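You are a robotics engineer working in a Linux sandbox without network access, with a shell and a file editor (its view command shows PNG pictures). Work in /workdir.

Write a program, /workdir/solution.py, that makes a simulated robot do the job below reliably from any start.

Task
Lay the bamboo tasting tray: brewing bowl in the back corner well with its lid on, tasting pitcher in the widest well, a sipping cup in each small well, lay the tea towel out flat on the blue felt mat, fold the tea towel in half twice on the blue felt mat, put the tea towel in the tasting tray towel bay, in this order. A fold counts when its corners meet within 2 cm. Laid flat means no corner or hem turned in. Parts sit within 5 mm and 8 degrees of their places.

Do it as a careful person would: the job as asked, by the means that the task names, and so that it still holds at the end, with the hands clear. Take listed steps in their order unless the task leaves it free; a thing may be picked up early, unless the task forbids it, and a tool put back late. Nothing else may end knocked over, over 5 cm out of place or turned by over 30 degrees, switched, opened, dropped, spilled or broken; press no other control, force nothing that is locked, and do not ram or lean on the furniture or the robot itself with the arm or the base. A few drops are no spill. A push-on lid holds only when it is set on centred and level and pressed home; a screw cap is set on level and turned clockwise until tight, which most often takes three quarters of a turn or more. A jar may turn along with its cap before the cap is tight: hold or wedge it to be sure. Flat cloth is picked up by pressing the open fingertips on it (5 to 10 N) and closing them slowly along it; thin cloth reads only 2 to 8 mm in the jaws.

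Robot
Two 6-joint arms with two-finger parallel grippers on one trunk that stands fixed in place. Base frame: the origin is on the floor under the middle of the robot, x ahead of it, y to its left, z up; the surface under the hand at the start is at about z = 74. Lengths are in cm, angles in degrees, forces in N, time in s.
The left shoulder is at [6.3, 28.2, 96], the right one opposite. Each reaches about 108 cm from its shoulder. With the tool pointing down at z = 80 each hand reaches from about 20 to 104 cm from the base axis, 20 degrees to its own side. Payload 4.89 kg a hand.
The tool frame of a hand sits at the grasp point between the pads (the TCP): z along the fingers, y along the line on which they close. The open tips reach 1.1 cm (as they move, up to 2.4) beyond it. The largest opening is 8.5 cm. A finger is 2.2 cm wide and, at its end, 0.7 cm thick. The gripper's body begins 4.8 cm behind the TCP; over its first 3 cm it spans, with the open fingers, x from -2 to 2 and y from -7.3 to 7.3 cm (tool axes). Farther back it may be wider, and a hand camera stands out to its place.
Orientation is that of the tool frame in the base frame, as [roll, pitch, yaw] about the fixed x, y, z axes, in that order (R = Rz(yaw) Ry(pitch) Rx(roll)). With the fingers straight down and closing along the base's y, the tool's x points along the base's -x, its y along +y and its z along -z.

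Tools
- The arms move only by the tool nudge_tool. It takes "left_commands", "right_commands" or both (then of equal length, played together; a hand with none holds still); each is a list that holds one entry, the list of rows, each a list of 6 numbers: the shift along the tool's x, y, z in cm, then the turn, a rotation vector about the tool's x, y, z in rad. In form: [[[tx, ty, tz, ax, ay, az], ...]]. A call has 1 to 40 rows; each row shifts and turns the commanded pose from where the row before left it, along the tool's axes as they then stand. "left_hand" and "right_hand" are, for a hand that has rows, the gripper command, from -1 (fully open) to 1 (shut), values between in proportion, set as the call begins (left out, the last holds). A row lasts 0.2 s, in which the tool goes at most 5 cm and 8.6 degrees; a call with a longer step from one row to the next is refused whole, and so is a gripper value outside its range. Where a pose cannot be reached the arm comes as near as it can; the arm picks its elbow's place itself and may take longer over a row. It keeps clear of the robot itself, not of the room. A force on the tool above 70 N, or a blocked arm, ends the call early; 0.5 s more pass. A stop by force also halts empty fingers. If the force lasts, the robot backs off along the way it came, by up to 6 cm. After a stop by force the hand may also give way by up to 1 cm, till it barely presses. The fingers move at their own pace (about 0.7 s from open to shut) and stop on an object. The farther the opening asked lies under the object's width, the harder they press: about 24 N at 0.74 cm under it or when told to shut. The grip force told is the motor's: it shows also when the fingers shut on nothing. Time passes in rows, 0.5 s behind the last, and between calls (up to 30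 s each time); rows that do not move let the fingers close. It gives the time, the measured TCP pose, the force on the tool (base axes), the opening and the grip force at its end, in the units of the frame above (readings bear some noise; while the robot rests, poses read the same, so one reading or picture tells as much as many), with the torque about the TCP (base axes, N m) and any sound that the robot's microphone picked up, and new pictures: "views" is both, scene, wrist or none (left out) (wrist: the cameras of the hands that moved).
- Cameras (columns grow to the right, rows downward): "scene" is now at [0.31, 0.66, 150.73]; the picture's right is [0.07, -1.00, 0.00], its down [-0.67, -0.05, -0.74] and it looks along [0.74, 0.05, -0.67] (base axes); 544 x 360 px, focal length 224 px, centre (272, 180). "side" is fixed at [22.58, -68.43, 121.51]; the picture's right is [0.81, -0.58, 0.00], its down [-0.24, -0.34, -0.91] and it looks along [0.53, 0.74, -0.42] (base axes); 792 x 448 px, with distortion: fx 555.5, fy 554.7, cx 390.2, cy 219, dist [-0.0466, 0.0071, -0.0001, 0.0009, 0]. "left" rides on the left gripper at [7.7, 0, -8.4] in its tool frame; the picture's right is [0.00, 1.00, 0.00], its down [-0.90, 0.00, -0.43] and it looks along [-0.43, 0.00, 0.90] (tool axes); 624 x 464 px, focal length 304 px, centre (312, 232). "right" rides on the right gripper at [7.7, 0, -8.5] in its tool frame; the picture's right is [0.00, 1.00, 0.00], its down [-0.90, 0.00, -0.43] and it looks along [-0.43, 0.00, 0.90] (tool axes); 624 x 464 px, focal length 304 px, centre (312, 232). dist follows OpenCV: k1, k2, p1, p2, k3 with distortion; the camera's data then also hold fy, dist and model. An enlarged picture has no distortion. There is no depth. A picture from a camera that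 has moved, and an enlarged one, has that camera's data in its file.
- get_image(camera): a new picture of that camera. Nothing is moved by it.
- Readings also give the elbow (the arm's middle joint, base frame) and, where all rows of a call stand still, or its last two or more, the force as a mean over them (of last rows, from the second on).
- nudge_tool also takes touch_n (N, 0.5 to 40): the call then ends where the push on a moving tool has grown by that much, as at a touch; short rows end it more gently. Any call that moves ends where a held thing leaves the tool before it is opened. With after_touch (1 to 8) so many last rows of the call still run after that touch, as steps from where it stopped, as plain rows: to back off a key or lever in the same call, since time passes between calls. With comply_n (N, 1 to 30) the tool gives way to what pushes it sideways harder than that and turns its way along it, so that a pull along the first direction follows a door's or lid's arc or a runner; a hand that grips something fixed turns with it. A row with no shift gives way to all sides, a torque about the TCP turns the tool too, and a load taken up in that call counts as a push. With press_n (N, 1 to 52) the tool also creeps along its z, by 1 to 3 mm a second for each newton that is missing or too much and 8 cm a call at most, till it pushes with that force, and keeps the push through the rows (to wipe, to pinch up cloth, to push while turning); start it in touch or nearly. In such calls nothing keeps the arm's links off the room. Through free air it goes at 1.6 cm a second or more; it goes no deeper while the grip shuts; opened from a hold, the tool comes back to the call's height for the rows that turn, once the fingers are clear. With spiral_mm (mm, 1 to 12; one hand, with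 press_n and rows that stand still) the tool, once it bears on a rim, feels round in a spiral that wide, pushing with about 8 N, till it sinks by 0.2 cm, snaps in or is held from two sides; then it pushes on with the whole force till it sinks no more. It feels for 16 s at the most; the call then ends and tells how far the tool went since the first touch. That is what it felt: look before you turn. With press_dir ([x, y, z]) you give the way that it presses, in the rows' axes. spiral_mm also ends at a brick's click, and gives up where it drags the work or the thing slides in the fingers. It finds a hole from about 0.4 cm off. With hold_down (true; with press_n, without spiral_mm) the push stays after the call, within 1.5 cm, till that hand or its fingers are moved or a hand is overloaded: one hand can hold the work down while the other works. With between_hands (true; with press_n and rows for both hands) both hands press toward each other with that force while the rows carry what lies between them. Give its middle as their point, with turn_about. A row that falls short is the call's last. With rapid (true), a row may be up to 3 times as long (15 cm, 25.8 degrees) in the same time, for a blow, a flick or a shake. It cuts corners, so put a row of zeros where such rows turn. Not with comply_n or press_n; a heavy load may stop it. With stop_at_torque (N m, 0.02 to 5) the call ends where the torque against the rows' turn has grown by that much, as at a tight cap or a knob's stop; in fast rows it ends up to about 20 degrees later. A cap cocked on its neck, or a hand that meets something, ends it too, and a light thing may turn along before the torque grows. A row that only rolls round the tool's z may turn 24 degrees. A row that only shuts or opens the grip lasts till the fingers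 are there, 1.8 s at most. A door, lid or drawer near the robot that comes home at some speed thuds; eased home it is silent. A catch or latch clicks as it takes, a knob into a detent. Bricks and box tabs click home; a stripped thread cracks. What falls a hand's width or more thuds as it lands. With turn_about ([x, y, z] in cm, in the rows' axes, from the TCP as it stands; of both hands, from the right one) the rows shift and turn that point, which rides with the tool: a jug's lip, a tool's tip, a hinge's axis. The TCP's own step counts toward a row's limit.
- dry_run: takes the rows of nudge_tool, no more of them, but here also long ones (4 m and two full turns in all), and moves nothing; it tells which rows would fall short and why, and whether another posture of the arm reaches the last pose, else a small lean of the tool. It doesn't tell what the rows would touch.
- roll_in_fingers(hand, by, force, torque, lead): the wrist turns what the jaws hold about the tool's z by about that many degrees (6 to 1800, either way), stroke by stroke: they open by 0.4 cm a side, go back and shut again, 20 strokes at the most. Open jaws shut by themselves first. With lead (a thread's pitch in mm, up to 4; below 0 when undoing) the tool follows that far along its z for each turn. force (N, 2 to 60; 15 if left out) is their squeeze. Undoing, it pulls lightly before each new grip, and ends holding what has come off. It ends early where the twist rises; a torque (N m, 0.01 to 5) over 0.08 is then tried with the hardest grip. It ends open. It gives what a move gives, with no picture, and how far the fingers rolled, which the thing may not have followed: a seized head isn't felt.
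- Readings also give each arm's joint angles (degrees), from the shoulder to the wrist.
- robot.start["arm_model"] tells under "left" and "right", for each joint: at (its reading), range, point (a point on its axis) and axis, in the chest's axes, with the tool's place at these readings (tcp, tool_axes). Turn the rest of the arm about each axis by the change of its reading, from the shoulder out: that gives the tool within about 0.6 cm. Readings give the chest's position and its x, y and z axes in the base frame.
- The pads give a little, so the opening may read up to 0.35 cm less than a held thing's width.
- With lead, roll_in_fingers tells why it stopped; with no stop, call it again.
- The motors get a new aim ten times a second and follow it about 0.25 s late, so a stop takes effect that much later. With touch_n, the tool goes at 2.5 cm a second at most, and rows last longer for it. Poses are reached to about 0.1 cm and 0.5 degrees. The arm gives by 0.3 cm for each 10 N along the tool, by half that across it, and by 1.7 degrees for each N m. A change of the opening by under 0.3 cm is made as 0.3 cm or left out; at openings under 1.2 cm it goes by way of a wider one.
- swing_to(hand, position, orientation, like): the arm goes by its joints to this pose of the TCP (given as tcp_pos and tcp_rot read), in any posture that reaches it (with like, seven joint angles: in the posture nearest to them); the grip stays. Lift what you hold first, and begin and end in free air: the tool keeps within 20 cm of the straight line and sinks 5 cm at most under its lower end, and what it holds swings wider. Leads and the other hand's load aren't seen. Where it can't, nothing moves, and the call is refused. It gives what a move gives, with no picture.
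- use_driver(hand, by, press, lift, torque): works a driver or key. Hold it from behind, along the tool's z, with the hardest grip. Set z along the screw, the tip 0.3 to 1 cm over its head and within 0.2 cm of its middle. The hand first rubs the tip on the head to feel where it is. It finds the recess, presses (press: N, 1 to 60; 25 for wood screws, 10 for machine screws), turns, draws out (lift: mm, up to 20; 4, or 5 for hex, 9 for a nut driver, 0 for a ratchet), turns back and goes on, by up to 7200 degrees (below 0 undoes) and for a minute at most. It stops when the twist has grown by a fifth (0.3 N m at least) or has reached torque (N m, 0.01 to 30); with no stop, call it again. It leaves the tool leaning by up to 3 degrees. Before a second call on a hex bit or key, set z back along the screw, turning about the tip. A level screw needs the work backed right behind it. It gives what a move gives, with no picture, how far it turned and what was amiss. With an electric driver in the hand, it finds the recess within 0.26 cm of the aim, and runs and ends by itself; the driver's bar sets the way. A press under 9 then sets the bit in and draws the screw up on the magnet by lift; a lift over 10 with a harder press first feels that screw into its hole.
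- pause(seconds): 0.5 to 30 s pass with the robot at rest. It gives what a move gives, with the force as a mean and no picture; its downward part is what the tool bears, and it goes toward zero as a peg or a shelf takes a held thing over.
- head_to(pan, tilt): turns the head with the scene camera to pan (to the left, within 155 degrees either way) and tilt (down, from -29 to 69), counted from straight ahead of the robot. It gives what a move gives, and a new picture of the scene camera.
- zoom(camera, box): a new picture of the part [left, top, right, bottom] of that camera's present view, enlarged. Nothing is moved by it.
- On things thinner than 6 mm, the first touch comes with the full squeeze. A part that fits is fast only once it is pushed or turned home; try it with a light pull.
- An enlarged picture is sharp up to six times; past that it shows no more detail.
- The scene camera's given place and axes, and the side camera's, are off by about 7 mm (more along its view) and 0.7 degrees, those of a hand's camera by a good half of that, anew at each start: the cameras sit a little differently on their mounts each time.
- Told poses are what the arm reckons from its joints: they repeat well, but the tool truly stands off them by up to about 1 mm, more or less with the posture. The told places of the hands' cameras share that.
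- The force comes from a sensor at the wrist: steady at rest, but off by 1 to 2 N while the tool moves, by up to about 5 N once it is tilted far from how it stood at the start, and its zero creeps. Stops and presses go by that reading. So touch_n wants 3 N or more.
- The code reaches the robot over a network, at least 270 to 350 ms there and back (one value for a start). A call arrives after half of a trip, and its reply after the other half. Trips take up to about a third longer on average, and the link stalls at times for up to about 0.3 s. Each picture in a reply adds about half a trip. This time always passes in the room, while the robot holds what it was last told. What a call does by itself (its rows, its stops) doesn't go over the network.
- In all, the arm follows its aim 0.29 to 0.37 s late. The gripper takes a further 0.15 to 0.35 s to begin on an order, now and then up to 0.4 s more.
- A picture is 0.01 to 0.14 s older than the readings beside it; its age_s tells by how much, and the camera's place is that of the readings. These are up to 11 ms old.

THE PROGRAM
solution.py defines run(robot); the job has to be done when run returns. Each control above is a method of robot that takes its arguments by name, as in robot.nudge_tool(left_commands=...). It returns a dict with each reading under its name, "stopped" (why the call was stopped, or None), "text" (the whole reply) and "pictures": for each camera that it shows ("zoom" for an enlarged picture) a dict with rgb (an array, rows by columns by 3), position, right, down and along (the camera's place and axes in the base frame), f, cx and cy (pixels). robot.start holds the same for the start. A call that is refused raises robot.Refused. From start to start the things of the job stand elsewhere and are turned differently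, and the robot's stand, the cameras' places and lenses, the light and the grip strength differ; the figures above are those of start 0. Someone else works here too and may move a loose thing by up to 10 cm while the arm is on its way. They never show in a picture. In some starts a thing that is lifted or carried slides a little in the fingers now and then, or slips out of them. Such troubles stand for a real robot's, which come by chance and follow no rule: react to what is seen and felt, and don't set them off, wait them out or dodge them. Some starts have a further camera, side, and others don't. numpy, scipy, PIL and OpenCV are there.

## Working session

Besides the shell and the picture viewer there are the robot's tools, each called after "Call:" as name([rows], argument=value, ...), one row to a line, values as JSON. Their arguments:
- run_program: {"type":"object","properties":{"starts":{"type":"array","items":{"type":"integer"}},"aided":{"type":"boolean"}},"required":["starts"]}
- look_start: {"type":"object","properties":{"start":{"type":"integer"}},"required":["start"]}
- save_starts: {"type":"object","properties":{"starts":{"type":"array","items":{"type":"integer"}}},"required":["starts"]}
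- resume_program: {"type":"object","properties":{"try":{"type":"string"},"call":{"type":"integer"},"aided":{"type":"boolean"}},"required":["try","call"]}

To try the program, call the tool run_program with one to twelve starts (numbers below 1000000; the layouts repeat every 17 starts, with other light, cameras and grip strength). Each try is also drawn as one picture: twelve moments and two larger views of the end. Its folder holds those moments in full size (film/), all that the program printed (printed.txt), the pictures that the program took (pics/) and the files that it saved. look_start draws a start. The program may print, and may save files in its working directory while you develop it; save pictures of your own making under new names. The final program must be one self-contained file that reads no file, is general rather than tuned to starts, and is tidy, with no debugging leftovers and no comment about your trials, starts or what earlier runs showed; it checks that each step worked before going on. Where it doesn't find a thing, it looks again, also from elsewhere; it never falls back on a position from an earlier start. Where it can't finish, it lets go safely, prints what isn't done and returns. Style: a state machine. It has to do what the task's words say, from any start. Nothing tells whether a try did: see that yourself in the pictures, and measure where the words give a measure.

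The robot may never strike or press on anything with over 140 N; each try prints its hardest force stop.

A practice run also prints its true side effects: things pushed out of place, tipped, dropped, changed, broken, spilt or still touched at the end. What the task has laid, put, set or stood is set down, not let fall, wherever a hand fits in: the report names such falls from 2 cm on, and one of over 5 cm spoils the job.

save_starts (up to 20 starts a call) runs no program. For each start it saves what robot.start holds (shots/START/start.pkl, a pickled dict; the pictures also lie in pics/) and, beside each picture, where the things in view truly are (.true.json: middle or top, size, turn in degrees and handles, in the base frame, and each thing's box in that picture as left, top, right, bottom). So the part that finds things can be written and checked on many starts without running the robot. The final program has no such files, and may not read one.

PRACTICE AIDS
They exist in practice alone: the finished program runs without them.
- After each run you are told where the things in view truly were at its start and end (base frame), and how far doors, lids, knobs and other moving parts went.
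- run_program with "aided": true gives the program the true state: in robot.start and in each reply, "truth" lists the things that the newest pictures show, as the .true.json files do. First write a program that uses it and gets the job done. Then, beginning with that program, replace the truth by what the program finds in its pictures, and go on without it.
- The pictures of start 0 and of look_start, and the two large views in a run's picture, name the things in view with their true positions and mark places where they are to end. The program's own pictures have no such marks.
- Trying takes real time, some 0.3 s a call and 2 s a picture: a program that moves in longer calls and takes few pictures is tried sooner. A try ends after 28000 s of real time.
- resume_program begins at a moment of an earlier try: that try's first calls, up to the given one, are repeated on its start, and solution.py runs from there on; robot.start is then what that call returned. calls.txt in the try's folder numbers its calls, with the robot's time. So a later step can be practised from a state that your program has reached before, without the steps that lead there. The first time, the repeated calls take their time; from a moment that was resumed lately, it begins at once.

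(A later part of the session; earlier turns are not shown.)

View /workdir/out/m.png

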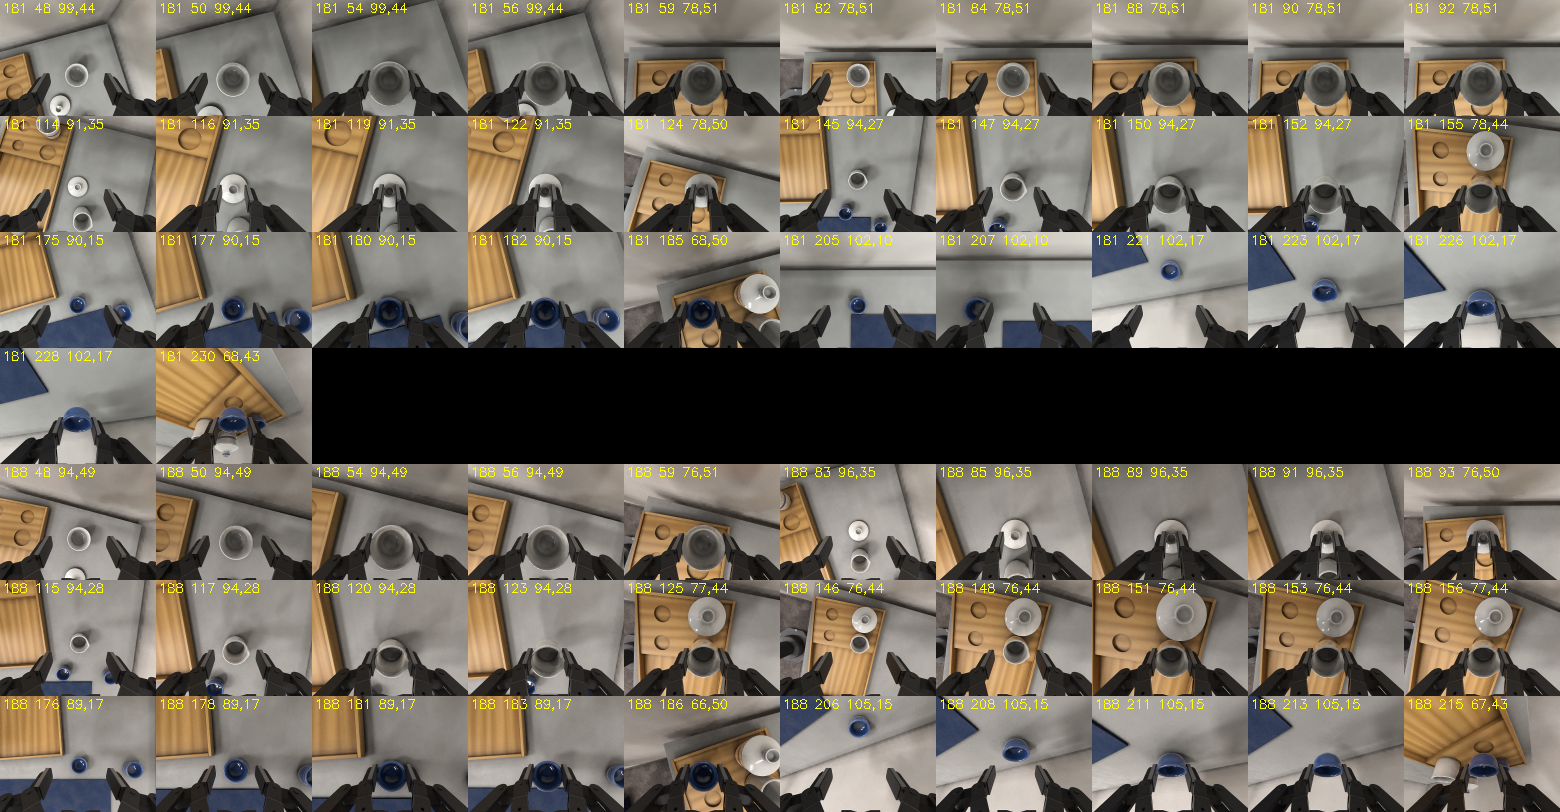

